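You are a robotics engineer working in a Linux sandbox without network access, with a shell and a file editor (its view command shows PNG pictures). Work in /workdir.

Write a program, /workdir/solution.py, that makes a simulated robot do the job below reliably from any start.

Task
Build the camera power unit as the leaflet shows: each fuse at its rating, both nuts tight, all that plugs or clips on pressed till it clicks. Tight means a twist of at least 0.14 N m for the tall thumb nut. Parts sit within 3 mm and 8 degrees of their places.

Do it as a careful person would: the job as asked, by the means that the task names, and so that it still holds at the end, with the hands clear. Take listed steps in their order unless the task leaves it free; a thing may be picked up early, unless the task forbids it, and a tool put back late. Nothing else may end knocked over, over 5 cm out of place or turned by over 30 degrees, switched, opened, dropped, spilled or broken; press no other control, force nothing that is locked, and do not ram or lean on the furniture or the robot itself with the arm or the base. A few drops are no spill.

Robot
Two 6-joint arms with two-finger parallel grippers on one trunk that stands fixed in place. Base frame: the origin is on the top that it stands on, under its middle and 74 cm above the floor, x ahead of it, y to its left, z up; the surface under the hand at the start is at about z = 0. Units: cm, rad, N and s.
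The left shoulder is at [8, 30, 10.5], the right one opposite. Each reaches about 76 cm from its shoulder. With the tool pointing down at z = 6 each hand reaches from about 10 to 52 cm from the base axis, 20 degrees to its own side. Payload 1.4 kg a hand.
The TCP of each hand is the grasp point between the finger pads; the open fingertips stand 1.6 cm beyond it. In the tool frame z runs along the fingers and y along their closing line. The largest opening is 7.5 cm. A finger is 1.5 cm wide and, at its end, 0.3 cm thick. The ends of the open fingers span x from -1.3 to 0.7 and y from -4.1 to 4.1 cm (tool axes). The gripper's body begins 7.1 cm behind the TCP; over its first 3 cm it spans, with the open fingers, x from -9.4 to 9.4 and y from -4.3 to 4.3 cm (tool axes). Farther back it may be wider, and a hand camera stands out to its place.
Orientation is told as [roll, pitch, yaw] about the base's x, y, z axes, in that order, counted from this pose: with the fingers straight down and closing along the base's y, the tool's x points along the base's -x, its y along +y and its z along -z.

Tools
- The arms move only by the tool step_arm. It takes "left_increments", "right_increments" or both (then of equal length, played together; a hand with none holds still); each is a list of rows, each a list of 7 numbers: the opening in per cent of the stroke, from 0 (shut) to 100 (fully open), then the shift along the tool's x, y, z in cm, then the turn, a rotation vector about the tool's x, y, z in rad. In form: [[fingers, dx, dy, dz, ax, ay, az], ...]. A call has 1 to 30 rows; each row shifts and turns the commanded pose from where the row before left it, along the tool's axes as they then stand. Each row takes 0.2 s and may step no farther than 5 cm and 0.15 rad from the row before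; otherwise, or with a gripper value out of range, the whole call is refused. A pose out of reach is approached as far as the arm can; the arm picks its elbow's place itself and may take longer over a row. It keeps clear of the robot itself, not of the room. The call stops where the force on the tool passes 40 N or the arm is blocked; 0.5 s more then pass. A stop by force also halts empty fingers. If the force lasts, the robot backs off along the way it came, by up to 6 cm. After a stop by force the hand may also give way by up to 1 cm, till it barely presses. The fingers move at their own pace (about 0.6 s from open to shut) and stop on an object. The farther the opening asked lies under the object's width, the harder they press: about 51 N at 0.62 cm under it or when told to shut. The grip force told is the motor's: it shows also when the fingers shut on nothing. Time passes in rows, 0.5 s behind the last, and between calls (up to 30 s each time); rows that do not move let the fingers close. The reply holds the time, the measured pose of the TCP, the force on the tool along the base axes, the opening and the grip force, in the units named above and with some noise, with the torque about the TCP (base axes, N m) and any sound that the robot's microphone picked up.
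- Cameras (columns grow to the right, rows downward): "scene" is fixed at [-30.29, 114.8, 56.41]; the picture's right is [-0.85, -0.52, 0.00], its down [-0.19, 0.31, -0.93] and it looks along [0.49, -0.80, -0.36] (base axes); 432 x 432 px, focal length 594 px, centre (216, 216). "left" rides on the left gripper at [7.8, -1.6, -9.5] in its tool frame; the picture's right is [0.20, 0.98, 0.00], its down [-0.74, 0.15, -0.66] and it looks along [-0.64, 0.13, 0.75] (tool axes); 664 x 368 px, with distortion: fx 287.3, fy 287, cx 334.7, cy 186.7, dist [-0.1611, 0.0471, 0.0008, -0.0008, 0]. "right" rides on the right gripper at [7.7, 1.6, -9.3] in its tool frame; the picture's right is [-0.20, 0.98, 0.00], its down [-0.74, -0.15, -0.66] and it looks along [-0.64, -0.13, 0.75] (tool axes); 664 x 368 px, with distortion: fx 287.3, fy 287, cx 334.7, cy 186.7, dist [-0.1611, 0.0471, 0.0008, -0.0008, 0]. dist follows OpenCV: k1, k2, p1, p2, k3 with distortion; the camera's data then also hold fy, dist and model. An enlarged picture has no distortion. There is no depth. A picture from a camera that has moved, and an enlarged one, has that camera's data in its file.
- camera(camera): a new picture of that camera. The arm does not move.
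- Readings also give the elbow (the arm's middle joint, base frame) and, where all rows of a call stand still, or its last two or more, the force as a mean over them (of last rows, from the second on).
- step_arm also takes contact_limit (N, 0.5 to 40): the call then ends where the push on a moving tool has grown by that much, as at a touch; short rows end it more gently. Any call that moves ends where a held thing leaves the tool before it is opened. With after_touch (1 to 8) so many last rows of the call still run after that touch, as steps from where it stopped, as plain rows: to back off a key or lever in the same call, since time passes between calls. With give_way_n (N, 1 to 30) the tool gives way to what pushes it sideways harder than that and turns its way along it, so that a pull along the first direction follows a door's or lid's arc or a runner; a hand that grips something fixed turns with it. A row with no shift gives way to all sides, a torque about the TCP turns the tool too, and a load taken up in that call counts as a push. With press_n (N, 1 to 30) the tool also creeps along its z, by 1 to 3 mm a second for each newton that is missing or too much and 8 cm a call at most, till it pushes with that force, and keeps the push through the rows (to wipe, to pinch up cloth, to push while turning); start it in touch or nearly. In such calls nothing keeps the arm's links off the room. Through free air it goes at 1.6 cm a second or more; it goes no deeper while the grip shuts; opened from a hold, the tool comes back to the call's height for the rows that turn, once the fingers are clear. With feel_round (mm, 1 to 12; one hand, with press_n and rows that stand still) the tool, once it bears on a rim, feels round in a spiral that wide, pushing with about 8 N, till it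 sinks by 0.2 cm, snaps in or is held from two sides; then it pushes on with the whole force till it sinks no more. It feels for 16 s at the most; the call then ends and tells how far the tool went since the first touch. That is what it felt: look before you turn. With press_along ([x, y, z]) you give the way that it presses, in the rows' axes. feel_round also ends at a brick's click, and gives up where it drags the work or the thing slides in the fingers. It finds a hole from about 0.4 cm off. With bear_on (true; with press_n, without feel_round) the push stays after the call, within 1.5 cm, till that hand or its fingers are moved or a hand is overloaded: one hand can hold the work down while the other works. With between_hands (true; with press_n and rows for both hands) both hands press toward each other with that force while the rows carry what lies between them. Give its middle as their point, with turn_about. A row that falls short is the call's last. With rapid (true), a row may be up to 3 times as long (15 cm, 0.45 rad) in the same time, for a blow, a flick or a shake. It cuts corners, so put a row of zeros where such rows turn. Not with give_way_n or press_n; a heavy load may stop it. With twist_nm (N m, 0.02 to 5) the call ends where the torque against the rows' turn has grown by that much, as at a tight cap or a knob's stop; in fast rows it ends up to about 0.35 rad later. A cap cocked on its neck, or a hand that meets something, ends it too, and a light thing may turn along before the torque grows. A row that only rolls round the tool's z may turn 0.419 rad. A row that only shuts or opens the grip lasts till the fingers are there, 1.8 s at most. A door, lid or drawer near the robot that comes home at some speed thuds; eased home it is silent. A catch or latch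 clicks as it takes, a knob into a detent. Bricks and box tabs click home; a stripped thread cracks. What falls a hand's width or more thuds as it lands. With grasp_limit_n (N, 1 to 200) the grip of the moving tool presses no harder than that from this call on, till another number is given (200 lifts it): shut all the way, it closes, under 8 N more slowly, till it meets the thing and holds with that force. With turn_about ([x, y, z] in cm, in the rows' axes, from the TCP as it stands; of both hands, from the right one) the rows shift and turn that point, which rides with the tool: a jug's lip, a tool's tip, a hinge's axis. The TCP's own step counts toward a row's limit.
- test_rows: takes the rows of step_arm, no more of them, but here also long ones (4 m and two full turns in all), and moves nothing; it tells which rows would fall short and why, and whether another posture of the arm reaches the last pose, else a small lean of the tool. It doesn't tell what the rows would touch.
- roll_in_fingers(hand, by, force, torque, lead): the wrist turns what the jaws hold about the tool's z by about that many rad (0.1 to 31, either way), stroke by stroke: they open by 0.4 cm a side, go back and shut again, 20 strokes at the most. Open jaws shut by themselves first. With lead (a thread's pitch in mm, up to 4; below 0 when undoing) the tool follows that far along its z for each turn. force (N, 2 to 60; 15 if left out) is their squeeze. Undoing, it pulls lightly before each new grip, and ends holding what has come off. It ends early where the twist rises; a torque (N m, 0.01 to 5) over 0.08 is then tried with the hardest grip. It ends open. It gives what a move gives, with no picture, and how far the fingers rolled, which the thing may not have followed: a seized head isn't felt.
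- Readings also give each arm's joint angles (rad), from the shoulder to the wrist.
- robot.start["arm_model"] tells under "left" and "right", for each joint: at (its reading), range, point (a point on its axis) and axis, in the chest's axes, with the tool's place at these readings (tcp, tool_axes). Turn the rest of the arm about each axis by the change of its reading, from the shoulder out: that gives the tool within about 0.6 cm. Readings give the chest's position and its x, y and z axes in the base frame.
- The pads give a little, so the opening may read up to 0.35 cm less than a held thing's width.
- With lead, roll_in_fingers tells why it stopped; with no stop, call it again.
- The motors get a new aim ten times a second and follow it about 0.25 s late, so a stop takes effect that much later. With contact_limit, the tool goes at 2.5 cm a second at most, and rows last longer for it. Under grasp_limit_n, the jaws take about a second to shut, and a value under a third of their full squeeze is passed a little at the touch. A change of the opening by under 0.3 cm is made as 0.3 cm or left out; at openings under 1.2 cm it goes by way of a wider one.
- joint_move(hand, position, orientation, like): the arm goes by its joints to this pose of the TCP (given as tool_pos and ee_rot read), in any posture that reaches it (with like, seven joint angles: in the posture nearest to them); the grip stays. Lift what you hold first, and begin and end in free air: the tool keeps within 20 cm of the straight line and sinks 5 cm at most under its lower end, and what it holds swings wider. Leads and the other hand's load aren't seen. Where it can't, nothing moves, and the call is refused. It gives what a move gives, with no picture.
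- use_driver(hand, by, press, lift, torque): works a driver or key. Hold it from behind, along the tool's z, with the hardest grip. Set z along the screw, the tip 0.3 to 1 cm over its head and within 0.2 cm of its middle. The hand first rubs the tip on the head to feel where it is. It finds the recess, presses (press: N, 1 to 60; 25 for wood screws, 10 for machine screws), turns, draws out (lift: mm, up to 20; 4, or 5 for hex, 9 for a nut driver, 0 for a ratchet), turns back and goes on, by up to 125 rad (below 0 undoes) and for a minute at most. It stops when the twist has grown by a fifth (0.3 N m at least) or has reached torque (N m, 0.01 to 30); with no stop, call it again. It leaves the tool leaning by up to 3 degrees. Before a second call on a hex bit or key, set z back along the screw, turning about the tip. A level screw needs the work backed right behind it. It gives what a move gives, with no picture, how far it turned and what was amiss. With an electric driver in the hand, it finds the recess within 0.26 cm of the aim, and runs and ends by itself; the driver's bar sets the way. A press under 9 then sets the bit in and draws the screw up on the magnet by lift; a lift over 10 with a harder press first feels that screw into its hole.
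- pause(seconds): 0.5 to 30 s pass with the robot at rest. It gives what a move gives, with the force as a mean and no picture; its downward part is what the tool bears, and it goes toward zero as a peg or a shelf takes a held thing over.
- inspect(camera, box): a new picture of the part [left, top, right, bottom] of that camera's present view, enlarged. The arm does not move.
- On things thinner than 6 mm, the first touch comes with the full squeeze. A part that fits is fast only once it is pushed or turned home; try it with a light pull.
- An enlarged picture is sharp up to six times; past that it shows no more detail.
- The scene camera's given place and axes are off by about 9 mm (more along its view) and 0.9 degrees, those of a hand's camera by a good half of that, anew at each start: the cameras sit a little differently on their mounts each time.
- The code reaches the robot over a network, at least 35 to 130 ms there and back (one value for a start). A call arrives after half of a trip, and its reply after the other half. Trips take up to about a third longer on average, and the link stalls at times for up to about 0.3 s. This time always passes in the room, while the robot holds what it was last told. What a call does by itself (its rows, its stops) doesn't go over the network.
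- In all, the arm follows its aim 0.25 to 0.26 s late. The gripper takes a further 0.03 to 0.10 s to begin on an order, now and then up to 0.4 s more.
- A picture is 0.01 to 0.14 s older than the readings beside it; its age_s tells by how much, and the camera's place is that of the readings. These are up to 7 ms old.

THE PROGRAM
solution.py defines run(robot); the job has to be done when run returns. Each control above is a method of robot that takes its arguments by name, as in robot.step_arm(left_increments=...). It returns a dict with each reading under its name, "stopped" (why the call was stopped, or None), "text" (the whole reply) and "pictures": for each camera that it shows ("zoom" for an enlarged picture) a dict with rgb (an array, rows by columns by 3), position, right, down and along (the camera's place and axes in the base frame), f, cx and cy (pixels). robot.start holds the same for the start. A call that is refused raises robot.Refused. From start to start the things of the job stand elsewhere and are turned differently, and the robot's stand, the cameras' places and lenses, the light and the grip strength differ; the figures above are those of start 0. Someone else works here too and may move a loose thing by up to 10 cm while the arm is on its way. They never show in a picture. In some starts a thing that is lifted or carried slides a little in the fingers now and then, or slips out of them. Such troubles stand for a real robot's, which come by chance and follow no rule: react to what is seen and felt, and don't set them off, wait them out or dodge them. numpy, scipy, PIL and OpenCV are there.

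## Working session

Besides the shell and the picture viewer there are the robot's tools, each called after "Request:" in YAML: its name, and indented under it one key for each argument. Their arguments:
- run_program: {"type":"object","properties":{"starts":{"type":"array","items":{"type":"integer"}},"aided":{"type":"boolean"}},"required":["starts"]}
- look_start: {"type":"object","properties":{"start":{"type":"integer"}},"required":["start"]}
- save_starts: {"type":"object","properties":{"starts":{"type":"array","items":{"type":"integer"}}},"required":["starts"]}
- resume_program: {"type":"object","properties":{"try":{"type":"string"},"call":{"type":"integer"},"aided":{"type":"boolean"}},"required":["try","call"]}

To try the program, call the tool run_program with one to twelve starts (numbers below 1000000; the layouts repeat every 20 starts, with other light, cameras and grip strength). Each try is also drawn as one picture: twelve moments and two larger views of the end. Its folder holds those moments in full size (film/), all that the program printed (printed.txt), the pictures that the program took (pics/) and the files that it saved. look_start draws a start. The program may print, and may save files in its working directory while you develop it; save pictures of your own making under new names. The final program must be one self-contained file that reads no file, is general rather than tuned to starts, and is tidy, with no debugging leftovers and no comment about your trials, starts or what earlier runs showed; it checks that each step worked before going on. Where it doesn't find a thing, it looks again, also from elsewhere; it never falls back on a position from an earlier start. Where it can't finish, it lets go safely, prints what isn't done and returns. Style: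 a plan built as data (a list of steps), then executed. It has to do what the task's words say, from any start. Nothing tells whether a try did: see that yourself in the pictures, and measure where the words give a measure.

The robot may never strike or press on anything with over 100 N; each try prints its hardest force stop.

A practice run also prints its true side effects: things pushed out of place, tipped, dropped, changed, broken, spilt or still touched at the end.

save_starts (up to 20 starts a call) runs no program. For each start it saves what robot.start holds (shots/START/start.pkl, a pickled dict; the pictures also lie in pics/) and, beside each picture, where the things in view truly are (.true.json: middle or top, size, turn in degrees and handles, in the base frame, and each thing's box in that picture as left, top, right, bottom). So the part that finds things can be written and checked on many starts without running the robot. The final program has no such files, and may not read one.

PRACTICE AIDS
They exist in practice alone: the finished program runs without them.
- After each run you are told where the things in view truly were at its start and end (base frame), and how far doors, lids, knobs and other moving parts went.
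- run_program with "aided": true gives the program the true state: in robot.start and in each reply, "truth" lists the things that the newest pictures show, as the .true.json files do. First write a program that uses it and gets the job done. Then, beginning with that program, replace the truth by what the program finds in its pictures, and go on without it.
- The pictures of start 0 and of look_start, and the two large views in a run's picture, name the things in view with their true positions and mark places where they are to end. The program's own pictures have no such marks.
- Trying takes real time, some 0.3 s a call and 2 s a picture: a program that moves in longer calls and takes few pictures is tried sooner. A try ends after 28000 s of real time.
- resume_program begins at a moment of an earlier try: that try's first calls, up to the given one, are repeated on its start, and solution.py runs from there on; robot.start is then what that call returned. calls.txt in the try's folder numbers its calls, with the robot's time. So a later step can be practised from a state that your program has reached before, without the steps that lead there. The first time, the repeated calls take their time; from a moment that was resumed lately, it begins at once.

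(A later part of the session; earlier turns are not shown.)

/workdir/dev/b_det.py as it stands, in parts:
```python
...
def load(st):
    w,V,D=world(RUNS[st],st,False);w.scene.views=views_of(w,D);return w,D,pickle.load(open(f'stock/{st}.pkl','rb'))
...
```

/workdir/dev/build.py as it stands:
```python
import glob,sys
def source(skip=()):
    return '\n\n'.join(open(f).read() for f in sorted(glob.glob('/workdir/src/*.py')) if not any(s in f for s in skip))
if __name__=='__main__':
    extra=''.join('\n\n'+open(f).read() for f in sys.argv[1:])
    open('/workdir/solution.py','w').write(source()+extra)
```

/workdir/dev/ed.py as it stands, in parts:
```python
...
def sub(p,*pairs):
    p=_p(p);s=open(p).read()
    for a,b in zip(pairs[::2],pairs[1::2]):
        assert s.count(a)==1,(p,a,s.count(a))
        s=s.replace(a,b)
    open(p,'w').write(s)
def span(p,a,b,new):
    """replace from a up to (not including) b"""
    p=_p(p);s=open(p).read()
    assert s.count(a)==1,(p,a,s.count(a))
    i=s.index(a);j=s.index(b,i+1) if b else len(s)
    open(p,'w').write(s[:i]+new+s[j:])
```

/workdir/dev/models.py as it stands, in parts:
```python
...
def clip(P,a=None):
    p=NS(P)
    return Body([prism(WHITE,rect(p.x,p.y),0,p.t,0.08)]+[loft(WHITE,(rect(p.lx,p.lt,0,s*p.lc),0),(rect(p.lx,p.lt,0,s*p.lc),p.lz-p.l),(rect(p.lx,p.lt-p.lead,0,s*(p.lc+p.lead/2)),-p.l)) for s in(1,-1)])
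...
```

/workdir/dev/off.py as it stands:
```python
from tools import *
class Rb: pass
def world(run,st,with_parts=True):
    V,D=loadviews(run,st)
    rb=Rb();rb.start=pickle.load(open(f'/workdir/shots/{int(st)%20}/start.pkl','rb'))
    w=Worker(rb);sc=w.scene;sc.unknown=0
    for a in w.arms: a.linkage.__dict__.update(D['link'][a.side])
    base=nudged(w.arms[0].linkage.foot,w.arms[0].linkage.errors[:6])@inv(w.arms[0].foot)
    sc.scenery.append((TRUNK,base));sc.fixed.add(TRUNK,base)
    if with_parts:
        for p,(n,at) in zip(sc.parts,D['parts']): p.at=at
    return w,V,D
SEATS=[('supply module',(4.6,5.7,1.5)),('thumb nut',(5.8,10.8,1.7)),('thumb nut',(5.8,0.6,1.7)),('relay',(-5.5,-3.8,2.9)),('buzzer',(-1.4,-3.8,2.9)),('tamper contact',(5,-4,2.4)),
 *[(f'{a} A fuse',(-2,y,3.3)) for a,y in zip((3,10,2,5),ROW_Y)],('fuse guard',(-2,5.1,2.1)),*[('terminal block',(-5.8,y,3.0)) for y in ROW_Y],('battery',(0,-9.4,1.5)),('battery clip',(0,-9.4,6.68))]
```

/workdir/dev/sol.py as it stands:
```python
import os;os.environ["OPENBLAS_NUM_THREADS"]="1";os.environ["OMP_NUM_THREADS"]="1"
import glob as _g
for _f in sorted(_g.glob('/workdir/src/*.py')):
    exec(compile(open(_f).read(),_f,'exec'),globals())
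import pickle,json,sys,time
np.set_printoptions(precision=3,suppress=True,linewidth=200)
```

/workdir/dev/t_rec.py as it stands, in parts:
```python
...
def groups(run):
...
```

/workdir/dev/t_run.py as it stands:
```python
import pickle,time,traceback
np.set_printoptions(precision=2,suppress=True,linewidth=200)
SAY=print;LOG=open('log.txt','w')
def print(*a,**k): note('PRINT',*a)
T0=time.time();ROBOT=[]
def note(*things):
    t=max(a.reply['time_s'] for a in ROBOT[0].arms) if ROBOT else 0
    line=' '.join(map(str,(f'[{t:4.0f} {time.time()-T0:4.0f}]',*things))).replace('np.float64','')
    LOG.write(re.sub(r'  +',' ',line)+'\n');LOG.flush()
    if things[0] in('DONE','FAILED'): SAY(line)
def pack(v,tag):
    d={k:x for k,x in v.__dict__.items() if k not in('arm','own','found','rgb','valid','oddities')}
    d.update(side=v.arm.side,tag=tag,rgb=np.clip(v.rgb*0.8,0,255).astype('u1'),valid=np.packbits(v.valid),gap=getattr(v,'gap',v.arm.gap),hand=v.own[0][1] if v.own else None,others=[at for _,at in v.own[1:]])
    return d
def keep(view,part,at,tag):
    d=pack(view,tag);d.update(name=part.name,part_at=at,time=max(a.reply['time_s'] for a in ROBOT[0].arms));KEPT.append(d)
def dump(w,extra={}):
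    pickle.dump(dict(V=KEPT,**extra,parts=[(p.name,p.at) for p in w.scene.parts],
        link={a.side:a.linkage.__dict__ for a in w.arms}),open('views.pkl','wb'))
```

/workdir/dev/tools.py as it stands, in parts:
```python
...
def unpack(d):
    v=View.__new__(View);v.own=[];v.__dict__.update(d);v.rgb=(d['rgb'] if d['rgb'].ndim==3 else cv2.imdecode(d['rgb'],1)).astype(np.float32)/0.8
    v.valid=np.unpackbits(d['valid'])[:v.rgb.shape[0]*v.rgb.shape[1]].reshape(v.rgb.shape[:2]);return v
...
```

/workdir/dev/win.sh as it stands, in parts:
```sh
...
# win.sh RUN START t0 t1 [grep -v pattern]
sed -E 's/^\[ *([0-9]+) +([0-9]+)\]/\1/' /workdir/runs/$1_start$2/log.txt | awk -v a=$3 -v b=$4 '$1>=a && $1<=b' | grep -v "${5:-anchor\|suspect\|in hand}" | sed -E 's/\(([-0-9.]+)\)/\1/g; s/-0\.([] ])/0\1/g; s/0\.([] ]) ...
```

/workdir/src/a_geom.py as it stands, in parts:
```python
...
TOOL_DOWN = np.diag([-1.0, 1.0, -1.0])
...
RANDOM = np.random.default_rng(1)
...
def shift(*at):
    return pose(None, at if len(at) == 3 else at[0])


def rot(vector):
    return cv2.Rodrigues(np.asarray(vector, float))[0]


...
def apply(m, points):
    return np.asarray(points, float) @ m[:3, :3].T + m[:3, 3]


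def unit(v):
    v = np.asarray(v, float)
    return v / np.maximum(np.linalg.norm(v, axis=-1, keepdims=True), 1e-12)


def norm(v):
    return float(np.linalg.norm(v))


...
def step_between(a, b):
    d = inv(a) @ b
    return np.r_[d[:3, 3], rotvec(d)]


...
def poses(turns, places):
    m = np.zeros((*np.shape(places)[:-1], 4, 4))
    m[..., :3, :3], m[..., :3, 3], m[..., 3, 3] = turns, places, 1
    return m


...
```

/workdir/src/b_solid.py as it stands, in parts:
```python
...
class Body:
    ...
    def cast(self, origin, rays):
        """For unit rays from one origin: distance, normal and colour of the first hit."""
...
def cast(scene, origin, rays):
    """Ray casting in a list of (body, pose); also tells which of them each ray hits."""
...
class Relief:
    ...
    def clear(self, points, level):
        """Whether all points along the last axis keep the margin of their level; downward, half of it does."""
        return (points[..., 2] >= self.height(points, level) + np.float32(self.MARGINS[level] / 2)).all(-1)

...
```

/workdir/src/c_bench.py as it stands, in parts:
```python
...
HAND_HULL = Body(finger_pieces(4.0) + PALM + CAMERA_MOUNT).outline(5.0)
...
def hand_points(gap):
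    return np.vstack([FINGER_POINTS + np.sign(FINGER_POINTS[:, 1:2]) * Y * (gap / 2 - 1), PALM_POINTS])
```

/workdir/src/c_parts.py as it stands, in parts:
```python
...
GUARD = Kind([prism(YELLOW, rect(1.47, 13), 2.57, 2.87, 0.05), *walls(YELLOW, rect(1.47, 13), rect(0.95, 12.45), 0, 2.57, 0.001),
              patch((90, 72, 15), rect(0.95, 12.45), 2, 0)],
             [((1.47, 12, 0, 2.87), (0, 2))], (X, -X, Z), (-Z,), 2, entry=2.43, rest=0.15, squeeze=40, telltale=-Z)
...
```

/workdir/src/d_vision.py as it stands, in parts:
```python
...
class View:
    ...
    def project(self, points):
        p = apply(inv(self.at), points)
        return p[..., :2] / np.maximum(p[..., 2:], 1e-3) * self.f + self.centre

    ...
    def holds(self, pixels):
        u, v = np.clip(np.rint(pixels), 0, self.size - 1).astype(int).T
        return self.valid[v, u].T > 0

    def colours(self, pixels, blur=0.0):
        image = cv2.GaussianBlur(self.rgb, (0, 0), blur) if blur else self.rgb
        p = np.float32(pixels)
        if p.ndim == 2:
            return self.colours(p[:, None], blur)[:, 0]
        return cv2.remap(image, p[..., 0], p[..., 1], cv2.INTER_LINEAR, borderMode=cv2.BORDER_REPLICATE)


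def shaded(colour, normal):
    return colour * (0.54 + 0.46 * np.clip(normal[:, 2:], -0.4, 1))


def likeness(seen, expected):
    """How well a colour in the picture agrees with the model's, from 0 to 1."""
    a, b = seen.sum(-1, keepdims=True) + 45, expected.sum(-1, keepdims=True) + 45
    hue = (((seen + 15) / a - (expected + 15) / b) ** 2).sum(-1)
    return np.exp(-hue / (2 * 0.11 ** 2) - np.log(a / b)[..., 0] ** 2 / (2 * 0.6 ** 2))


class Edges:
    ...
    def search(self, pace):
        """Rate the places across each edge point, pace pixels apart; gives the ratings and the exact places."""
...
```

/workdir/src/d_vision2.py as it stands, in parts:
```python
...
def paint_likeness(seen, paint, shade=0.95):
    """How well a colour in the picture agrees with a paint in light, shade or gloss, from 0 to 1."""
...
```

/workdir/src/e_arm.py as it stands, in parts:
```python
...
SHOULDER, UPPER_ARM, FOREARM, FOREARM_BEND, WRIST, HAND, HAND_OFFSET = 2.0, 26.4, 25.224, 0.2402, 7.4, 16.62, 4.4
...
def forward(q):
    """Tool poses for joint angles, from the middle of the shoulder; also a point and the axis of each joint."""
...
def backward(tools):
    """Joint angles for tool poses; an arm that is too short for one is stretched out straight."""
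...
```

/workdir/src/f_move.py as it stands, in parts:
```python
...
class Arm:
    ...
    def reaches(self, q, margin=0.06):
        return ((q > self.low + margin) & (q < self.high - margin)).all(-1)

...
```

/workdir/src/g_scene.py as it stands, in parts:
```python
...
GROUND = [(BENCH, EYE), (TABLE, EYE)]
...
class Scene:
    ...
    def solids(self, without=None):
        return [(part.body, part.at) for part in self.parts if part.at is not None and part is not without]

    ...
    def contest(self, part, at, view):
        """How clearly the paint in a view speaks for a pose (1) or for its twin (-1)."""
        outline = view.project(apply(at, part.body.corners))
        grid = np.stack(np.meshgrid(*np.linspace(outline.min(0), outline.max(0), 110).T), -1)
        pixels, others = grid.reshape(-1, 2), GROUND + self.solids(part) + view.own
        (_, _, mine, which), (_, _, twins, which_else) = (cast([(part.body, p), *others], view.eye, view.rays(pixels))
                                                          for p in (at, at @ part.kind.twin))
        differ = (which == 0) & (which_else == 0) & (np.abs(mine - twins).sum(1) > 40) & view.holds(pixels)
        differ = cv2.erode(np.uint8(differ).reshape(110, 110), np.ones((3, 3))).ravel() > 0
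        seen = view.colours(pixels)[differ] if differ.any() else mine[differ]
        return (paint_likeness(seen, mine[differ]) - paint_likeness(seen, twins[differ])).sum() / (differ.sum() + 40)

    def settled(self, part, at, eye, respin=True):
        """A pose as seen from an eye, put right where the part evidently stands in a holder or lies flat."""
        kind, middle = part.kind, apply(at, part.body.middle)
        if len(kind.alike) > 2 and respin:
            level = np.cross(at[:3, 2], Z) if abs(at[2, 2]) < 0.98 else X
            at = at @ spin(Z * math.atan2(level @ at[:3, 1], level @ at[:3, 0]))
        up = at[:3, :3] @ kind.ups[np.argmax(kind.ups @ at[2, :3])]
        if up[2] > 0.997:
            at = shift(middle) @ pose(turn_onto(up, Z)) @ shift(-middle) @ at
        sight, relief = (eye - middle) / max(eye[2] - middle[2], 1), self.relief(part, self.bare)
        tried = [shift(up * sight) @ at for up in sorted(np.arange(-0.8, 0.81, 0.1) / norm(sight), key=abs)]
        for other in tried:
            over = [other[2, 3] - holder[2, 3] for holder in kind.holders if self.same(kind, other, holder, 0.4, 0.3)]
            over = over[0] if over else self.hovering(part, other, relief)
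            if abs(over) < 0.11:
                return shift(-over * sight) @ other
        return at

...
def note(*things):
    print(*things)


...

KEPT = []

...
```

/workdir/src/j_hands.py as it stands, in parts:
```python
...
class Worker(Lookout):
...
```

```bash
cd /workdir; cat > dev/t_self.py <<'EOF'
def run(robot):
    w=Worker(robot);ROBOT.append(w);out=[];rng=np.random.default_rng(int(robot.start['right_tool_pos'][2]*100))
    for arm in w.arms:
        n=0
        while n<130:
            tilt,head,roll=rng.uniform(0,1.25),rng.uniform(0,6.28),rng.uniform(0,6.28)
            R=rot(Z*head)@rot(Y*tilt)@rot(Z*roll)@TOOL_DOWN
            b=rng.uniform(-1.5,0.4)*np.sign(arm.foot[1,3]);z=rng.choice([rng.uniform(1,8),rng.uniform(8,25)],p=[.7,.3])
            r=np.linspace(40,8,24)
            T=poses(np.tile(R,(24,1,1)),np.c_[r*math.cos(b),r*math.sin(b),np.full(24,z-arm.foot[2,3])])
            q=backward(T);ok=arm.reaches(q,0.04)&(np.linalg.norm((forward(q)[0]-T)[:,:3,3],axis=1)<0.01)
            if ok.sum()<4: continue
            i=np.flatnonzero(ok);i=i[:np.argmax(np.r_[np.diff(i)>1,True])+1]
            if r[i[-1]]>27 or len(i)<3: continue
            Q=np.vstack([np.linspace(arm.q,q[i[0]],7)[:-1],q[i]]);C=forward(Q)[0]
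            rows=[[100.0,*map(float,step_between(a,c))] for a,c in zip(C,C[1:])]
            try: rep=robot.test_rows(**{arm.side+'_increments':rows})
            except robot.Refused as e: print('refused',e);n+=1;continue
            out.append((arm.side,Q[1:],rep['text']));n+=1
    pickle.dump(out,open('self.pkl','wb'))
EOF
python3 dev/build.py dev/t_run.py dev/t_self.py
```

```text
(no output)
```

Request:
run_program:
  starts: [0,1]
  aided: true

```text
start 0: the program ran to its end; ended at 11 s after 260 calls; force stops 0; side effects: none; picture: runs/027_start0/film.png
truly, at the start (base frame, cm): supply module middle [46.3, 36.8, 2.3], turned 122.0 degrees; standby block battery middle [45.5, -12.0, 3.5], turned -90.0 degrees; purple blade fuse middle [36.0, 31.0, 1.9], turned -90.0 degrees; terminal block middle [20.1, 19.7, 0.6], turned -124.0 degrees; red blade fuse middle [32.3, 50.0, 0.3], turned -19.0 degrees; terminal block middle [24.3, 16.5, 1.2], turned -94.0 degrees; grey blade fuse middle [34.1, 24.6, 1.2], turned -95.0 degrees; terminal block middle [20.6, 32.9, 0.6], turned -81.0 degrees; orange blade fuse middle [33.4, 38.0, 1.2], turned 143.0 degrees; terminal block middle [30.0, 26.5, 2.2], turned -90.0 degrees; fuse guard middle [31.0, -14.4, 1.6], turned -90.0 degrees; plug-in relay middle [49.5, 3.3, 2.0], turned -52.0 degrees; round buzzer middle [42.8, -22.7, 1.9], turned 136.0 degrees; tamper contact middle [28.6, -27.0, 1.5], turned 114.0 degrees; tall thumb nut middle [48.8, 21.6, 1.8], turned -82.0 degrees; tall thumb nut middle [43.0, 25.0, 2.9], turned -90.0 degrees
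truly, at the end (base frame, cm): supply module middle [46.3, 36.8, 2.3], turned 122.0 degrees; standby block battery middle [45.5, -12.0, 3.5], turned -90.0 degrees; purple blade fuse middle [36.0, 31.0, 1.9], turned -90.0 degrees; terminal block middle [20.1, 19.7, 0.6], turned -124.0 degrees; red blade fuse middle [32.3, 50.0, 0.3], turned -19.0 degrees; terminal block middle [24.3, 16.5, 1.2], turned -94.0 degrees; grey blade fuse middle [34.1, 24.6, 1.2], turned -95.0 degrees; terminal block middle [20.6, 32.9, 0.6], turned -81.0 degrees; orange blade fuse middle [33.4, 38.0, 1.2], turned 143.0 degrees; terminal block middle [30.0, 26.5, 2.2], turned -90.0 degrees; fuse guard middle [31.0, -14.4, 1.6], turned -90.0 degrees; plug-in relay middle [49.5, 3.3, 2.0], turned -52.0 degrees; round buzzer middle [42.8, -22.7, 1.9], turned 136.0 degrees; tamper contact middle [28.6, -27.0, 1.5], turned 114.0 degrees; tall thumb nut middle [48.8, 21.6, 1.8], turned -82.0 degrees; tall thumb nut middle [43.0, 25.0, 2.9], turned -90.0 degrees

start 1: the program ran to its end; ended at 33 s after 260 calls; force stops 0; side effects: none; picture: runs/027_start1/film.png
truly, at the start (base frame, cm): supply module middle [46.9, 26.9, 2.3], turned 28.0 degrees; standby block battery middle [45.5, -22.0, 3.5], turned -90.0 degrees; purple blade fuse middle [26.7, 18.2, 1.2], turned 138.0 degrees; terminal block middle [31.9, 39.8, 0.6], turned -141.0 degrees; red blade fuse middle [38.2, 26.1, 1.2], turned 51.0 degrees; grey blade fuse middle [39.4, 15.0, 1.2], turned -23.0 degrees; orange blade fuse middle [26.1, 23.7, 1.2], turned -118.0 degrees; terminal block middle [32.4, 14.5, 1.5], turned 60.0 degrees; fuse guard middle [42.4, -36.1, 1.6], turned 107.0 degrees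; plug-in relay middle [35.0, -24.1, 2.0], turned 177.0 degrees; round buzzer middle [29.4, -25.7, 1.9], turned -75.0 degrees; tamper contact middle [31.6, -41.5, 0.6], turned 26.0 degrees; tall thumb nut middle [47.4, 11.9, 1.8], turned 109.0 degrees; tall thumb nut middle [43.0, 15.0, 2.9], turned -90.0 degrees; battery clip middle [52.3, -38.2, 1.8], turned 142.0 degrees; orange t-shirt middle [46.1, 46.9, 4.6], its own corners (two of the hem, then the upper outer ends) [[50.5, 56.8, 0.2], [48.5, 53.5, 0.1], [42.1, 56.5, 3.0], [43.6, 56.6, 0.4]], the middle of its top edge [43.9, 41.0, 7.8], 12% lying open
truly, at the end (base frame, cm): supply module middle [46.9, 26.9, 2.3], turned 28.0 degrees; standby block battery middle [45.5, -22.0, 3.5], turned -90.0 degrees; purple blade fuse middle [26.7, 18.2, 1.2], turned 138.0 degrees; terminal block middle [31.9, 39.8, 0.6], turned -141.0 degrees; red blade fuse middle [38.2, 26.1, 1.2], turned 51.0 degrees; grey blade fuse middle [39.4, 15.0, 1.2], turned -23.0 degrees; orange blade fuse middle [26.1, 23.7, 1.2], turned -118.0 degrees; terminal block middle [32.4, 14.5, 1.5], turned 60.0 degrees; fuse guard middle [42.4, -36.1, 1.6], turned 107.0 degrees; plug-in relay middle [35.0, -24.1, 2.0], turned 177.0 degrees; round buzzer middle [29.4, -25.7, 1.9], turned -75.0 degrees; tamper contact middle [31.6, -41.5, 0.6], turned 26.0 degrees; tall thumb nut middle [47.4, 11.9, 1.8], turned 109.0 degrees; tall thumb nut middle [43.0, 15.0, 2.9], turned -90.0 degrees; battery clip middle [52.3, -38.2, 1.8], turned 142.0 degrees; orange t-shirt middle [46.1, 46.9, 4.6], its own corners (two of the hem, then the upper outer ends) [[50.5, 56.8, 0.2], [48.5, 53.5, 0.1], [42.1, 56.5, 3.0], [43.6, 56.6, 0.4]], the middle of its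 top edge [43.9, 41.0, 7.8], 12% lying open
```

```bash
cd /workdir/dev; cat > x_self.py <<'EOF'
from sol import *
D=[d for s in (0,1) for d in pickle.load(open(f'/workdir/runs/027_start{s}/self.pkl','rb'))]
import collections
print(collections.Counter(re.sub(r'[-0-9.]+','#',d[2])[:150] for d in D).most_common(4))
for d in D:
    if 'body' in d[2]: print(d[2][:700]);break
EOF
python3 x_self.py
```

```text
[('every row is in reach', 104), ("right hand would fall short: row #, #, # (row #: the arm would meet the robot's body; short by # cm and # rad; no clear posture reaches the last pose ", 44), ("left hand would fall short: row #, #, #, #, # (row #: the arm would meet the robot's body; short by # cm and # rad; no clear posture reaches the last ", 33), ("left hand would fall short: row #, #, #, #, #, # (row #: the arm would meet the robot's body; short by # cm and # rad; no clear posture reaches the la", 31)]
left hand would fall short: row 26, 27, 28, 29 (row 26: the arm would meet the robot's body; short by 1.5 cm and 0.0 rad; no clear posture reaches the last pose from here; it does with the tool turned by [0.0, 0.244, -0.087] rad about the base axes)
```

```bash
cd /workdir/dev; cat > x_self.py <<'EOF'
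from sol import *
import matplotlib
D=[d for s in (0,1) for d in pickle.load(open(f'/workdir/runs/027_start{s}/self.pkl','rb'))]
good,bad=[],[]
for side,Q,text in D:
    m=re.search(r'\(row (\d+): the arm would meet',text)
    if 'every row' in text: good+=[(side,q) for q in Q[6:]]
    elif m and int(m[1])>7: k=int(m[1])-1;bad.append((side,Q[k]));good+=[(side,q) for q in Q[6:k]]
print(len(good),len(bad))
pickle.dump((good,bad),open('self.pkl','wb'))
P=hand_points(7.5)
def feats(side,q):
    T,J,_=forward(q);s=1 if side=='left' else -1
    p=apply(T,P)   # from shoulder middle
    r=np.hypot(p[:,0],p[:,1]);k=r.argmin()
    way=unit(J[2]-J[1]);h=p-J[1];al=np.clip(h@way,0,UPPER_ARM);d=np.linalg.norm(h-al[:,None]*way,axis=1)
    hull=apply(T,HAND_HULL)-J[1];al2=np.clip(hull@way,0,UPPER_ARM);d2=np.linalg.norm(hull-al2[:,None]*way,axis=1)
    return [r[k],p[k,2],d.min(),al[d.argmin()],d2.min(),*P[d.argmin()],p[k,0],s*p[k,1]]
G=np.array([feats(*g) for g in good]);B=np.array([feats(*b) for b in bad])
np.set_printoptions(precision=1,suppress=True,linewidth=160)
print('good r',np.percentile(G[:,0],[0,1,5]),'d',np.percentile(G[:,2],[0,1,5]));print('bad r',np.percentile(B[:,0],[5,50,90,97,100]),'d',np.percentile(B[:,2],[5,50,90,97,100]),'hull',np.percentile(B[:,4],[5,50,90,97,100]))
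print(B[np.argsort(-B[:,2])[:14]])
EOF
sed -i '/import matplotlib/d' x_self.py; python3 x_self.py
```

```text
7288 384
good r [0.1 2.5 5.4] d [0.8 2.9 4.9]
bad r [ 1.4  5.   8.3 17.9 30.1] d [ 1.   3.9  7.3 15.  24.6] hull [ 1.3  5.1  8.6 15.7 24.6]
[[ 30.1  -0.9  24.6  22.8  24.6  -3.2   2.8 -19.5   2.8 -30. ]
 [ 28.5   1.7  24.6  21.8  24.6  -3.2  -2.8 -19.5   0.8 -28.5]
 [ 27.2   2.   24.   14.   24.   -3.2   2.8 -19.5  -3.9 -27. ]
 [ 28.   -0.9  23.5  12.9  23.5   8.8   3.  -12.6  -8.3 -26.7]
 [ 27.9   0.7  23.5  11.8  23.5   8.8  -3.  -12.6   9.4 -26.3]
 [ 24.4  -1.3  22.    8.5  22.    8.8   3.  -12.6   5.3 -23.8]
 [ 21.2  11.1  20.4   6.4  20.4  -3.2  -2.8 -19.5   1.8 -21.1]
 [ 22.    2.8  19.    8.1  21.1  -5.7   6.3  -6.9   4.8 -21.5]
 [ 21.4   5.1  18.2   8.8  18.2  10.1   3.  -10.8   8.7 -19.6]
 [ 20.   -1.   17.9   3.1  17.9  10.1  -3.  -10.8   3.3 -19.8]
 [ 19.2   3.7  17.4   1.8  19.2  -3.8  -6.3  -6.3   4.9 -18.6]
 [ 18.9  -9.1  16.1   9.4  16.1   1.    6.3  -6.9   8.3 -17. ]
 [ 16.9  18.9  13.9  19.8  13.9  10.1  -3.  -10.8   4.2 -16.4]
 [ 16.1  -7.7  13.7   6.4  15.3   1.   -6.3  -6.9   7.5 -14.3]]
```

```bash
cd /workdir/dev; cat > x_self2.py <<'EOF'
from sol import *
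good,bad=pickle.load(open('self.pkl','rb'))
np.set_printoptions(precision=1,suppress=True,linewidth=160)
H=HAND_HULL;print(len(H))
def feats(side,q):
    T,J,_=forward(q);s=1 if side=='left' else -1
    p=apply(T,H);f=H[:,2]>-5
    base=np.linalg.norm(p-np.clip(p[:,2:],-11,0)*Z,axis=1)
    way=unit(J[2]-J[1]);h=p-J[1];d=np.linalg.norm(h-np.clip(h@way,0,UPPER_ARM)[:,None]*way,axis=1)
    allp=np.vstack([p,J[3:5]]);trunk=np.hypot(allp[:,0]+6,allp[:,1]+30*s)
    return [base[~f].min(),base[f].min(),d[~f].min(),d[f].min(),trunk.min(),p[base.argmin(),2]]
G=np.array([feats(*g) for g in good]);B=np.array([feats(*b) for b in bad])
print('trunk good',np.percentile(G[:,4],[0,.1,1]));far=B[:,4]>14
print('bad near trunk',np.sort(B[~far,4]));B=B[far]
for k,n in enumerate(['base palm','base fing','arm palm','arm fing']): print(n,'good',np.percentile(G[:,k],[0,.3,1,3]),'bad',np.percentile(B[:,k],[5,50,90,97,100]))
print(B[np.argsort(-B[:,:4].min(1))[:12]])
for rb in (6,7,8,9,10):
  for ra in (5,6,7,8):
    ok=lambda F:(F[:,:2].min(1)>rb)&(F[:,2:4].min(1)>ra)
    print((rb,ra),ok(B).sum(),(~ok(G)).sum(),end='; ')
EOF
python3 x_self2.py
```

```text
61
trunk good [0.2 0.6 3.7]
bad near trunk [ 0.2  0.2  0.9  0.9  1.3  1.5  1.5  1.7  2.3  3.2  3.5  3.7  3.8  3.8  3.9  4.1  4.1  4.6  4.8  4.9  4.9  5.7  6.2  6.5  6.6  6.9  7.8  7.9  8.   8.1  8.7
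  8.9  9.   9.5  9.5  9.5  9.5  9.6  9.7  9.8  9.8 10.  10.2 10.2 10.2 10.3 10.4 10.5 10.5 10.6 10.7 10.8 11.  11.  11.2 11.2 11.2 11.3 11.9 12.1 12.4 12.5
 12.5 12.6 12.6 12.9 13.  13.  13.1 13.2 13.2 13.2 13.3 13.3 13.5 13.5 13.6 13.8 13.9 14. ]
base palm good [2.3 3.7 5.  6.6] bad [ 2.8  6.7  8.3  9.4 13.4]
base fing good [5.2 7.  8.2 9.8] bad [ 6.6  9.5 15.  17.6 22. ]
arm palm good [0.8 1.9 3.  4.3] bad [ 1.   4.6  6.7  8.2 10.4]
arm fing good [6.5 7.2 8.  9.2] bad [ 6.1  9.  14.1 16.5 21.1]
[[13.4 12.3 10.4 12.8 15.  -7.9]
 [10.  12.   9.3 12.1 18.2 -5.5]
 [11.2  9.3  9.2  9.5 19.  -6.8]
 [11.8 10.9  8.6 11.3 19.7 -7.5]
 [ 8.9 14.3  8.6 13.3 38.9 -9. ]
 [ 8.6 10.2  9.5 10.8 20.6 -7.4]
 [10.4 12.7  8.4 11.5 16.7 -0.6]
 [ 8.2 22.   8.9 21.1 17.9 -6.3]
 [ 9.4 10.5  7.8  9.8 18.8 -0.7]
 [ 7.6  9.1  9.1 10.3 21.6 -7.1]
 [ 9.2 11.5  7.6 10.5 18.8 -1.8]
 [ 7.5  9.5  8.3  9.9 33.7 -6.1]]
(6, 5) 121 351; (6, 6) 58 555; (6, 7) 17 839; (6, 8) 10 1190; (7, 5) 86 422; (7, 6) 49 582; (7, 7) 16 853; (7, 8) 10 1196; (8, 5) 27 570; (8, 6) 27 668; (8, 7) 11 883; (8, 8) 8 1210; (9, 5) 8 810; (9, 6) 8 880; (9, 7) 7 981; (9, 8) 5 1240; (10, 5) 4 1123; (10, 6) 4 1167; (10, 7) 4 1238; (10, 8) 4 1336; 
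```

```bash
cd /workdir/dev; cat > x_self3.py <<'EOF'
from sol import *
good,bad=pickle.load(open('self.pkl','rb'))
np.set_printoptions(precision=1,suppress=True,linewidth=200)
H=hand_points(7.5);H=H[H[:,0]<3][::3]
def pts(side,q):
    p=apply(forward(q)[0],H);return p*(1,1 if side=='left' else -1,1)
G=np.vstack([pts(*g) for g in good[::1]])
r=np.hypot(G[:,0],G[:,1])
print('free radius by z',[(z,round(float(np.sort(r[(G[:,2]>z)&(G[:,2]<z+2)])[3]),1)) for z in range(-11,14,2)])
for z0,z1 in((-11,-6),(-6,0),(0,8),(8,20)):
    g=G[(G[:,2]>z0)&(G[:,2]<z1)]
    print(z0,z1,'min x by y',[(y,round(float(np.sort(np.r_[g[(g[:,1]>y)&(g[:,1]<y+4),0],[99]*4])[2]))) for y in range(-44,-6,4)])
B=[pts(*b) for b in bad]
for R,z0,x0 in itertools.product((7,8,9),(0,4,8),(0,3,5)):
    def ok(p): return not(((np.hypot(p[:,0],p[:,1])<R)&(p[:,2]<z0)).any() or ((p[:,0]<x0)&(p[:,1]<-8)).any())
    print((R,z0,x0),sum(map(ok,B)),sum(not ok(pts(*g)) for g in good[::5])*5,end='; ')
EOF
python3 x_self3.py
```

```text
free radius by z [(-11, 3.9), (-9, 3.8), (-7, 4.5), (-5, 5.2), (-3, 5.8), (-1, 5.7), (1, 5.7), (3, 5.1), (5, 3.9), (7, 3.3), (9, 2.8), (11, 3.5), (13, 3.7)]
-11 -6 min x by y [(-44, 0), (-40, -1), (-36, -1), (-32, -1), (-28, -2), (-24, -3), (-20, -1), (-16, -2), (-12, 0), (-8, 4)]
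-6 0 min x by y [(-44, -5), (-40, -8), (-36, -6), (-32, -3), (-28, -4), (-24, -5), (-20, -6), (-16, -6), (-12, -4), (-8, -2)]
0 8 min x by y [(-44, -5), (-40, -6), (-36, -7), (-32, -5), (-28, -5), (-24, -6), (-20, -7), (-16, -8), (-12, -7), (-8, -6)]
8 20 min x by y [(-44, -6), (-40, -8), (-36, -9), (-32, -8), (-28, -8), (-24, -7), (-20, -6), (-16, -6), (-12, -6), (-8, -5)]
(7, 0, 0) 126 805; (7, 0, 3) 97 1230; (7, 0, 5) 73 1580; (7, 4, 0) 110 845; (7, 4, 3) 84 1270; (7, 4, 5) 62 1610; (7, 8, 0) 110 865; (7, 8, 3) 84 1285; (7, 8, 5) 62 1620; (8, 0, 0) 99 930; (8, 0, 3) 75 1345; (8, 0, 5) 60 1670; (8, 4, 0) 88 995; (8, 4, 3) 67 1405; (8, 4, 5) 54 1725; (8, 8, 0) 87 1035; (8, 8, 3) 66 1440; (8, 8, 5) 53 1755; (9, 0, 0) 74 1090; (9, 0, 3) 61 1475; (9, 0, 5) 50 1785; (9, 4, 0) 68 1155; (9, 4, 3) 57 1530; (9, 4, 5) 46 1835; (9, 8, 0) 63 1220; (9, 8, 3) 52 1595; (9, 8, 5) 41 1895; 
```

```bash
cd /workdir; sed -n 1,40p src/d_vision2.py; sed -n 60,93p src/b_solid.py; cat dev/ed.py; sed -n 60,100p dev/tools.py | grep -A14 "def loadviews"; grep -A14 "def loadviews" dev/tools.py | head -5
```

```text
# ======================================================================== recognising a part in pictures

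SIGHTLINES = spiral(200)


def paint_likeness(seen, paint, shade=0.95):
    """How well a colour in the picture agrees with a paint in light, shade or gloss, from 0 to 1."""
    a, b = seen.sum(-1, keepdims=True) + 30, paint.sum(-1, keepdims=True) + 30
    tint, true_tint = (seen + 10) / a - 1 / 3, (paint + 10) / b - 1 / 3
    depth = np.clip((tint * true_tint).sum(-1, keepdims=True) / ((true_tint ** 2).sum(-1, keepdims=True) + 1e-6), 0.8, 1.25)
    hue = (((tint - depth * true_tint) / (0.04 + 8 / a)) ** 2).sum(-1)
    light = np.log(a / b)[..., 0]
    return np.exp(-hue / 2 - np.maximum(np.maximum(light - 0.15, -light - shade), 0) ** 2 / (2 * 0.25 ** 2))


def grown(image, by):
    return cv2.dilate(np.float32(image), np.ones((2 * by + 1,) * 2))


def as_expected(seen, paint, normal):
    """How well a picture agrees with the painted faces that it should show, give or take a pixel."""
    return grown(paint_likeness(seen, paint, 0.95 - 0.6 * np.clip(normal[..., 2], 0, 1)), 1)


class Looks:
    """For each sightline: points spread over the faces of a body that show, and points on its edges that show."""

    FACES, EDGES = 60, 60

    def __init__(self, body):
        self.paints = np.unique([p.colour for p in body.pieces], axis=0)
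        order = np.arange(6 * self.FACES * 4)
        disc = np.sqrt((order + 0.5) / len(order))[:, None] * np.c_[np.cos(GOLDEN * order), np.sin(GOLDEN * order)]
        faces, paint, area, edges, along = [], [], [], [], []
        for line in SIGHTLINES:
            away = 14 + 2 * body.radius
            view = View({"rgb": np.zeros((600, 600, 1)), "f": 280 * away / body.radius / 1.1, "cx": 300, "cy": 300},
                        pose(turn_onto(Z, -line), body.middle + away * line), 1)
            rays = view.rays(300 + 280 * disc)
            reach, _, colour = body.cast(view.eye, rays)
        gaps, near = np.full(len(points), limit), np.arange(len(points))
        for axis in range(3):
            along = points[near, axis]
            near = near[(along > self.low[axis] - limit) & (along < self.high[axis] + limit)]
        for piece in (p for p in self.pieces if p.solid and len(near)):
            gaps[near] = np.minimum(gaps[near], (piece.planes[:, :3] @ points[near].T + piece.planes[:, 3:]).max(0))
        return gaps

    def outline(self, pace):
        """Points along all edges, about pace apart."""
        solid = self.ends[[self.pieces[i].solid for i in self.owner]]
        points = np.vstack([np.linspace(a, b, int(norm(b - a) / pace) + 2) for a, b in solid])
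        order = np.argsort(-np.linalg.norm(points - self.middle, axis=1))
        return points[order][np.unique(np.rint(points[order] / pace * 1.5), axis=0, return_index=True)[1]]


def cast(scene, origin, rays):
    """Ray casting in a list of (body, pose); also tells which of them each ray hits."""
    reach, which = np.full(len(rays), np.inf), np.full(len(rays), -1)
    normal, colour = np.zeros((len(rays), 3)), np.zeros((len(rays), 3))
    for i, (body, at) in enumerate(scene):
        r, n, c = body.cast(apply(inv(at), origin), rays @ at[:3, :3])
        hit = r < reach
        reach[hit], normal[hit], colour[hit], which[hit] = r[hit], n[hit] @ at[:3, :3].T, c[hit], i
    return reach, normal, colour, which


def rect(dx, dy, x=0.0, y=0.0):
    return np.array([(-1, -1), (1, -1), (1, 1), (-1, 1)]) * (dx / 2, dy / 2) + (x, y)


def ring(radius, x=0.0, y=0.0, n=20):
    a = (np.arange(n) + 0.5) * 2 * math.pi / n
    return np.c_[np.cos(a), np.sin(a)] * radius * 2 / (1 + math.cos(math.pi / n)) + (x, y)
def _p(p):
    if not p.endswith(('.py','.md','.sh')): p+='.py'
    return '/workdir/'+(p if '/' in p else 'src/'+p)
def sub(p,*pairs):
    p=_p(p);s=open(p).read()
    for a,b in zip(pairs[::2],pairs[1::2]):
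        assert s.count(a)==1,(p,a,s.count(a))
        s=s.replace(a,b)
    open(p,'w').write(s)
def span(p,a,b,new):
    """replace from a up to (not including) b"""
    p=_p(p);s=open(p).read()
    assert s.count(a)==1,(p,a,s.count(a))
    i=s.index(a);j=s.index(b,i+1) if b else len(s)
    open(p,'w').write(s[:i]+new+s[j:])
def loadviews(run,start="*"):
    D=pickle.load(open(glob.glob(f'/workdir/runs/{run:03d}_start{start}/views.pkl')[0],'rb'));return [unpack(d) for d in D['V']],D
import glob
def topdown(v,x0,x1,y0,y1,z,s=30,grid=1):
    xs=np.arange(x1,x0,-1/s);ys=np.arange(y1,y0,-1/s)
```

```bash
cd /workdir; cp -r src src_bak9
cd dev; cat > e4.py <<'EOF'
from ed import *
sub('g_scene','''        """How clearly the paint in a view speaks for a pose (1) or for its twin (-1)."""
''','''        """How clearly the paint in a view speaks for a pose (1) or for its twin (-1)."""
        if part.kind is GUARD:
            return self.gapes(part, at, view) - self.gapes(part, at @ GUARD.twin, view)
''','''    def settled(self, part, at, eye, respin=True):''','''    def gapes(self, part, at, view):
        """Whether a view shows the guard's underside as a dark slot between bright rims (1), as a plain face (-1) or not at all."""
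        points = apply(at, np.stack(np.meshgrid(np.linspace(-0.9, 0.9, 19), np.linspace(-5.7, 5.7, 20), [0.0]), -1)[:, :, 0])
        pixels, sight = view.project(points), points[:, 9] - view.eye
        shown = cast(GROUND + self.solids(part) + view.own, view.eye, unit(sight))[0] > np.linalg.norm(sight, axis=1)
        shown &= view.holds(pixels).all(1) & (unit(sight) @ at[:3, 2] > 0.25)
        if shown.sum() < 5:
            return 0.0
        yellow = np.maximum(view.colours(pixels)[shown] @ (1, 0, -1), 0) + 10
        depth = np.minimum(yellow[:, :7].max(1), yellow[:, -7:].max(1)) / yellow[:, 6:-6].min(1)
        note("   gapes", round(float(np.median(depth)), 2), shown.sum())
        return float(np.clip((np.median(depth) - 1.15) / 0.1, -1, 1))

    def vacated(self, view, others):
        """The loose parts in whose places a view shows bare ground."""
        for part in (part for part in self.parts if part.at is not None and not part.seated):
            pixels = view.project(apply(part.at, 0.7 * part.kind.points[::len(part.kind.points) // 40 + 1] + 0.3 * part.body.middle))
            if view.holds(pixels).mean() < 0.6 or norm(part.middle - view.eye) > 20 + 8 * part.body.radius:
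                continue
            seen, rays = view.colours(pixels), view.rays(pixels)
            _, _, paint, which = cast([(part.body, part.at), *GROUND, *self.scenery, *self.solids(part), *others], view.eye, rays)
            _, normal, bare, ground = cast(GROUND, view.eye, rays)
            shown = (which == 0) & (ground >= 0) & view.holds(pixels)
            if shown.mean() > 0.45:
                there, gone = paint_likeness(seen, paint)[shown].mean(), paint_likeness(seen, bare, 0.95 - 0.6 * normal[:, 2].clip(0, 1))[shown].mean()
                LOGGED.append((part.name, there, gone))
                if gone > 0.65 and there < 0.2:
                    yield part

    def settled(self, part, at, eye, respin=True):''','KEPT = []','KEPT, LOGGED = [], []')
EOF
python3 e4.py; cat > x_gape.py <<'EOF'
from off import *
import sol
out=[]
for d in sorted(glob.glob('/workdir/runs/02[3-6]_start*/views.pkl')):
    run,st=re.search(r'(\d+)_start(\d+)',d).groups()
    try: w,V,D=world(int(run),st,False)
    except Exception as e: print(d,e);continue
    g=w.scene.parts[0];L=[]
    sc=w.scene
    sc.gapes.__func__.__globals__['note']=lambda *a: L.append(a[1])
    r=[]
    for v in V:
        if getattr(v,'name','')=='fuse guard':
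            x=[]
            for at in (v.part_at,v.part_at@GUARD.twin):
                L.clear();sc.gapes(g,at,v);x.append(L[0] if L else '-')
            if x!=['-','-']: r.append(f'{v.tag[0]}{x[0]}/{x[1]}')
    print(run,st,' '.join(r[:9]))
EOF
python3 x_gape.py
```

```text
023 200 e-/1.06 e-/1.0 e-/1.0 e-/1.0 e-/1.0 e-/1.0 s-/1.02 s-/1.0 e-/1.0
023 201 e-/1.41 e-/1.0 s-/1.01 h-/1.06 s-/1.0 s-/1.0 e1.0/- e-/1.0 s-/1.0
023 203 e-/1.0 e-/1.0 s-/1.02 s-/1.0 s-/1.0 e-/1.0 e-/1.0 s-/1.01 s-/1.0
023 209 e-/1.0 e1.45/- e-/1.37 e1.53/- e-/1.35 e-/2.19 s-/1.01 s-/1.0
023 211 e-/1.0 e-/1.0 e-/1.63 e-/1.02 e1.0/- e-/1.2 e-/1.0 s-/1.0 h-/1.0
023 218 e-/1.01 s-/1.0 s-/1.0
023 219 e-/1.0 e-/1.32 e-/1.0 s-/1.04 s-/1.0
026 222 e-/1.15 e-/1.0 s-/1.02 h-/1.01 h-/1.03 h-/1.01 h-/1.02 s-/1.0
026 223 e-/1.01 s-/1.01 h-/1.01 h-/1.01 h-/1.01 h-/1.01 h-/1.0 h-/1.01 h-/1.01
026 231 e-/1.0 s-/1.0 h-/1.01 h-/1.01 h-/1.02 h-/1.0 s-/1.01
026 232 e-/1.2 s-/2.84 h-/2.78 h-/3.8 h-/4.01 h-/3.83 h-/3.93 h-/3.73 h-/3.56
```

```bash
cd /workdir/dev; python3 - <<'EOF'
from ed import *
sub('g_scene','''        note("   gapes", round(float(np.median(depth)), 2), shown.sum())
        return float(np.clip((np.median(depth) - 1.15) / 0.1, -1, 1))''','''        return float(np.clip((np.median(depth) - 1.1) / 0.08, -0.5, 3))''',
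'''as a dark slot between bright rims (1), as a plain face (-1) or not at all."""''','''as a dark slot between bright rims (above 0) or as a plain face (below)."""''')
EOF
cat > x_vac.py <<'EOF'
from off import *
import collections,time
P=collections.defaultdict(list);A=collections.defaultdict(list);t0=time.time();n=0
for d in sorted(glob.glob('/workdir/runs/02[36]_start*/views.pkl')):
    run,st=re.search(r'(\d+)_start(\d+)',d).groups()
    try: w,V,D=world(int(run),st,False)
    except Exception as e: continue
    if 'stock' not in D: continue
    sc=w.scene;LOGGED=sc.vacated.__func__.__globals__['LOGGED']
    S=[unpack(x) for x in D['survey']]
    for shifted in (0,1):
        for p,at in zip(sc.parts,D['stock']):
            p.at=at
            if shifted and at is not None:
                a=RANDOM.uniform(0,6.3);p.at=shift(9*math.cos(a),9*math.sin(a),0)@at
        for i,v in enumerate(S):
            LOGGED.clear();f=[p.name for p in sc.vacated(v,v.own)];n+=1
            for name,there,gone in LOGGED: (A if shifted else P)[name].append((there,gone,name in f))
            if f and not shifted: print(run,st,i,f,end='; ')
print('\ntime per view',(time.time()-t0)/n)
for k in P: 
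    p,a=np.array(P[k]),np.array(A[k]);print(k,len(p),'false',int(p[:,2].sum()),'there5%',np.percentile(p[:,0],5).round(2),'gone95%',np.percentile(p[:,1],95).round(2),'| absent',len(a),'found',a[:,2].mean().round(2),np.median(a[:,:2],0).round(2))
EOF
python3 x_vac.py
```

```text
023 200 8 ['3 A fuse']; 023 209 9 ['10 A fuse']; 023 218 7 ['relay']; 023 218 9 ['10 A fuse']; 026 222 9 ['10 A fuse', '5 A fuse']; 026 232 12 ['3 A fuse']; 
time per view 0.022281926463950764
fuse guard 76 false 0 there5% 0.03 gone95% 0.12 | absent 62 found 0.65 [0.   0.85]
battery 82 false 0 there5% 0.6 gone95% 0.46 | absent 75 found 0.05 [0.47 0.59]
tamper contact 43 false 0 there5% 0.3 gone95% 0.2 | absent 36 found 0.67 [0.04 0.99]
buzzer 45 false 0 there5% 0.74 gone95% 0.28 | absent 50 found 0.5 [0.18 0.99]
relay 75 false 1 there5% 0.12 gone95% 0.59 | absent 63 found 0.19 [0.3  0.66]
battery clip 41 false 0 there5% 0.06 gone95% 0.64 | absent 38 found 0.21 [0.66 0.99]
supply module 84 false 0 there5% 0.45 gone95% 0.76 | absent 77 found 0.08 [0.49 0.83]
terminal block 137 false 0 there5% 0.16 gone95% 0.21 | absent 103 found 0.86 [0.01 0.98]
thumb nut 135 false 0 there5% 0.04 gone95% 0.27 | absent 103 found 0.83 [0.   0.93]
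3 A fuse 45 false 2 there5% 0.25 gone95% 0.25 | absent 33 found 0.52 [0.16 0.98]
5 A fuse 41 false 1 there5% 0.09 gone95% 0.29 | absent 34 found 0.62 [0.04 1.  ]
2 A fuse 48 false 0 there5% 0.74 gone95% 0.73 | absent 31 found 0.03 [0.41 0.76]
10 A fuse 37 false 3 there5% 0.0 gone95% 0.88 | absent 31 found 0.74 [0.02 0.98]
```

```bash
cd /workdir/dev; python3 - <<'EOF'
from ed import *
span('g_scene','''            _, _, paint, which = cast([(part.body, part.at), *GROUND, *self.scenery''','''    def settled(''','''            _, normal, paint, which = cast([(part.body, part.at), *GROUND, *self.scenery, *self.solids(part), *others], view.eye, rays)
            _, up, bare, ground = cast(GROUND, view.eye, rays)
            shown = (which == 0) & (ground >= 0) & view.holds(pixels)
            gone = paint_likeness(seen, bare, 0.3) * (likeness(seen, shaded(bare, up)) > likeness(seen, shaded(paint, normal)) + 0.15)
            if shown.mean() > 0.45:
                LOGGED.append((part.name, 0, gone[shown].mean()))
            if shown.mean() > 0.45 and gone[shown].mean() > 0.25 + 0.6 / part.body.radius:
                yield part

''')
EOF
sed -i 's/shift(9\*math.cos(a),9\*math.sin(a),0)/shift(7*math.cos(a),7*math.sin(a),0)/' x_vac.py; python3 x_vac.py
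```

```text
023 200 8 ['3 A fuse']; 023 200 9 ['supply module']; 023 200 11 ['supply module']; 023 200 14 ['supply module']; 023 200 15 ['supply module']; 023 209 9 ['10 A fuse']; 023 218 7 ['relay']; 023 218 9 ['10 A fuse']; 023 218 11 ['supply module']; 023 218 13 ['supply module']; 023 218 14 ['supply module']; 023 219 11 ['supply module']; 026 222 9 ['10 A fuse', '5 A fuse']; 026 222 12 ['supply module']; 026 231 14 ['supply module']; 026 232 6 ['battery']; 026 232 7 ['battery']; 026 232 14 ['battery']; 
time per view 0.02113869312134656
fuse guard 76 false 0 there5% 0.0 gone95% 0.1 | absent 66 found 0.73 [0.   0.71]
battery 82 false 3 there5% 0.0 gone95% 0.16 | absent 77 found 0.55 [0.   0.39]
tamper contact 43 false 0 there5% 0.0 gone95% 0.06 | absent 31 found 0.81 [0.   0.94]
buzzer 45 false 0 there5% 0.0 gone95% 0.0 | absent 43 found 0.53 [0.   0.78]
relay 75 false 1 there5% 0.0 gone95% 0.21 | absent 64 found 0.67 [0.   0.77]
battery clip 41 false 0 there5% 0.0 gone95% 0.03 | absent 39 found 0.64 [0.   0.65]
supply module 84 false 10 there5% 0.0 gone95% 0.52 | absent 80 found 0.5 [0.   0.35]
terminal block 137 false 0 there5% 0.0 gone95% 0.13 | absent 114 found 0.87 [0.   0.98]
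thumb nut 135 false 0 there5% 0.0 gone95% 0.15 | absent 125 found 0.8 [0.   0.69]
3 A fuse 45 false 1 there5% 0.0 gone95% 0.13 | absent 42 found 0.64 [0.   0.96]
5 A fuse 41 false 1 there5% 0.0 gone95% 0.25 | absent 37 found 0.7 [0.  0.9]
2 A fuse 48 false 0 there5% 0.0 gone95% 0.07 | absent 28 found 0.36 [0.   0.37]
10 A fuse 37 false 3 there5% 0.0 gone95% 0.87 | absent 35 found 0.89 [0.   0.97]
```

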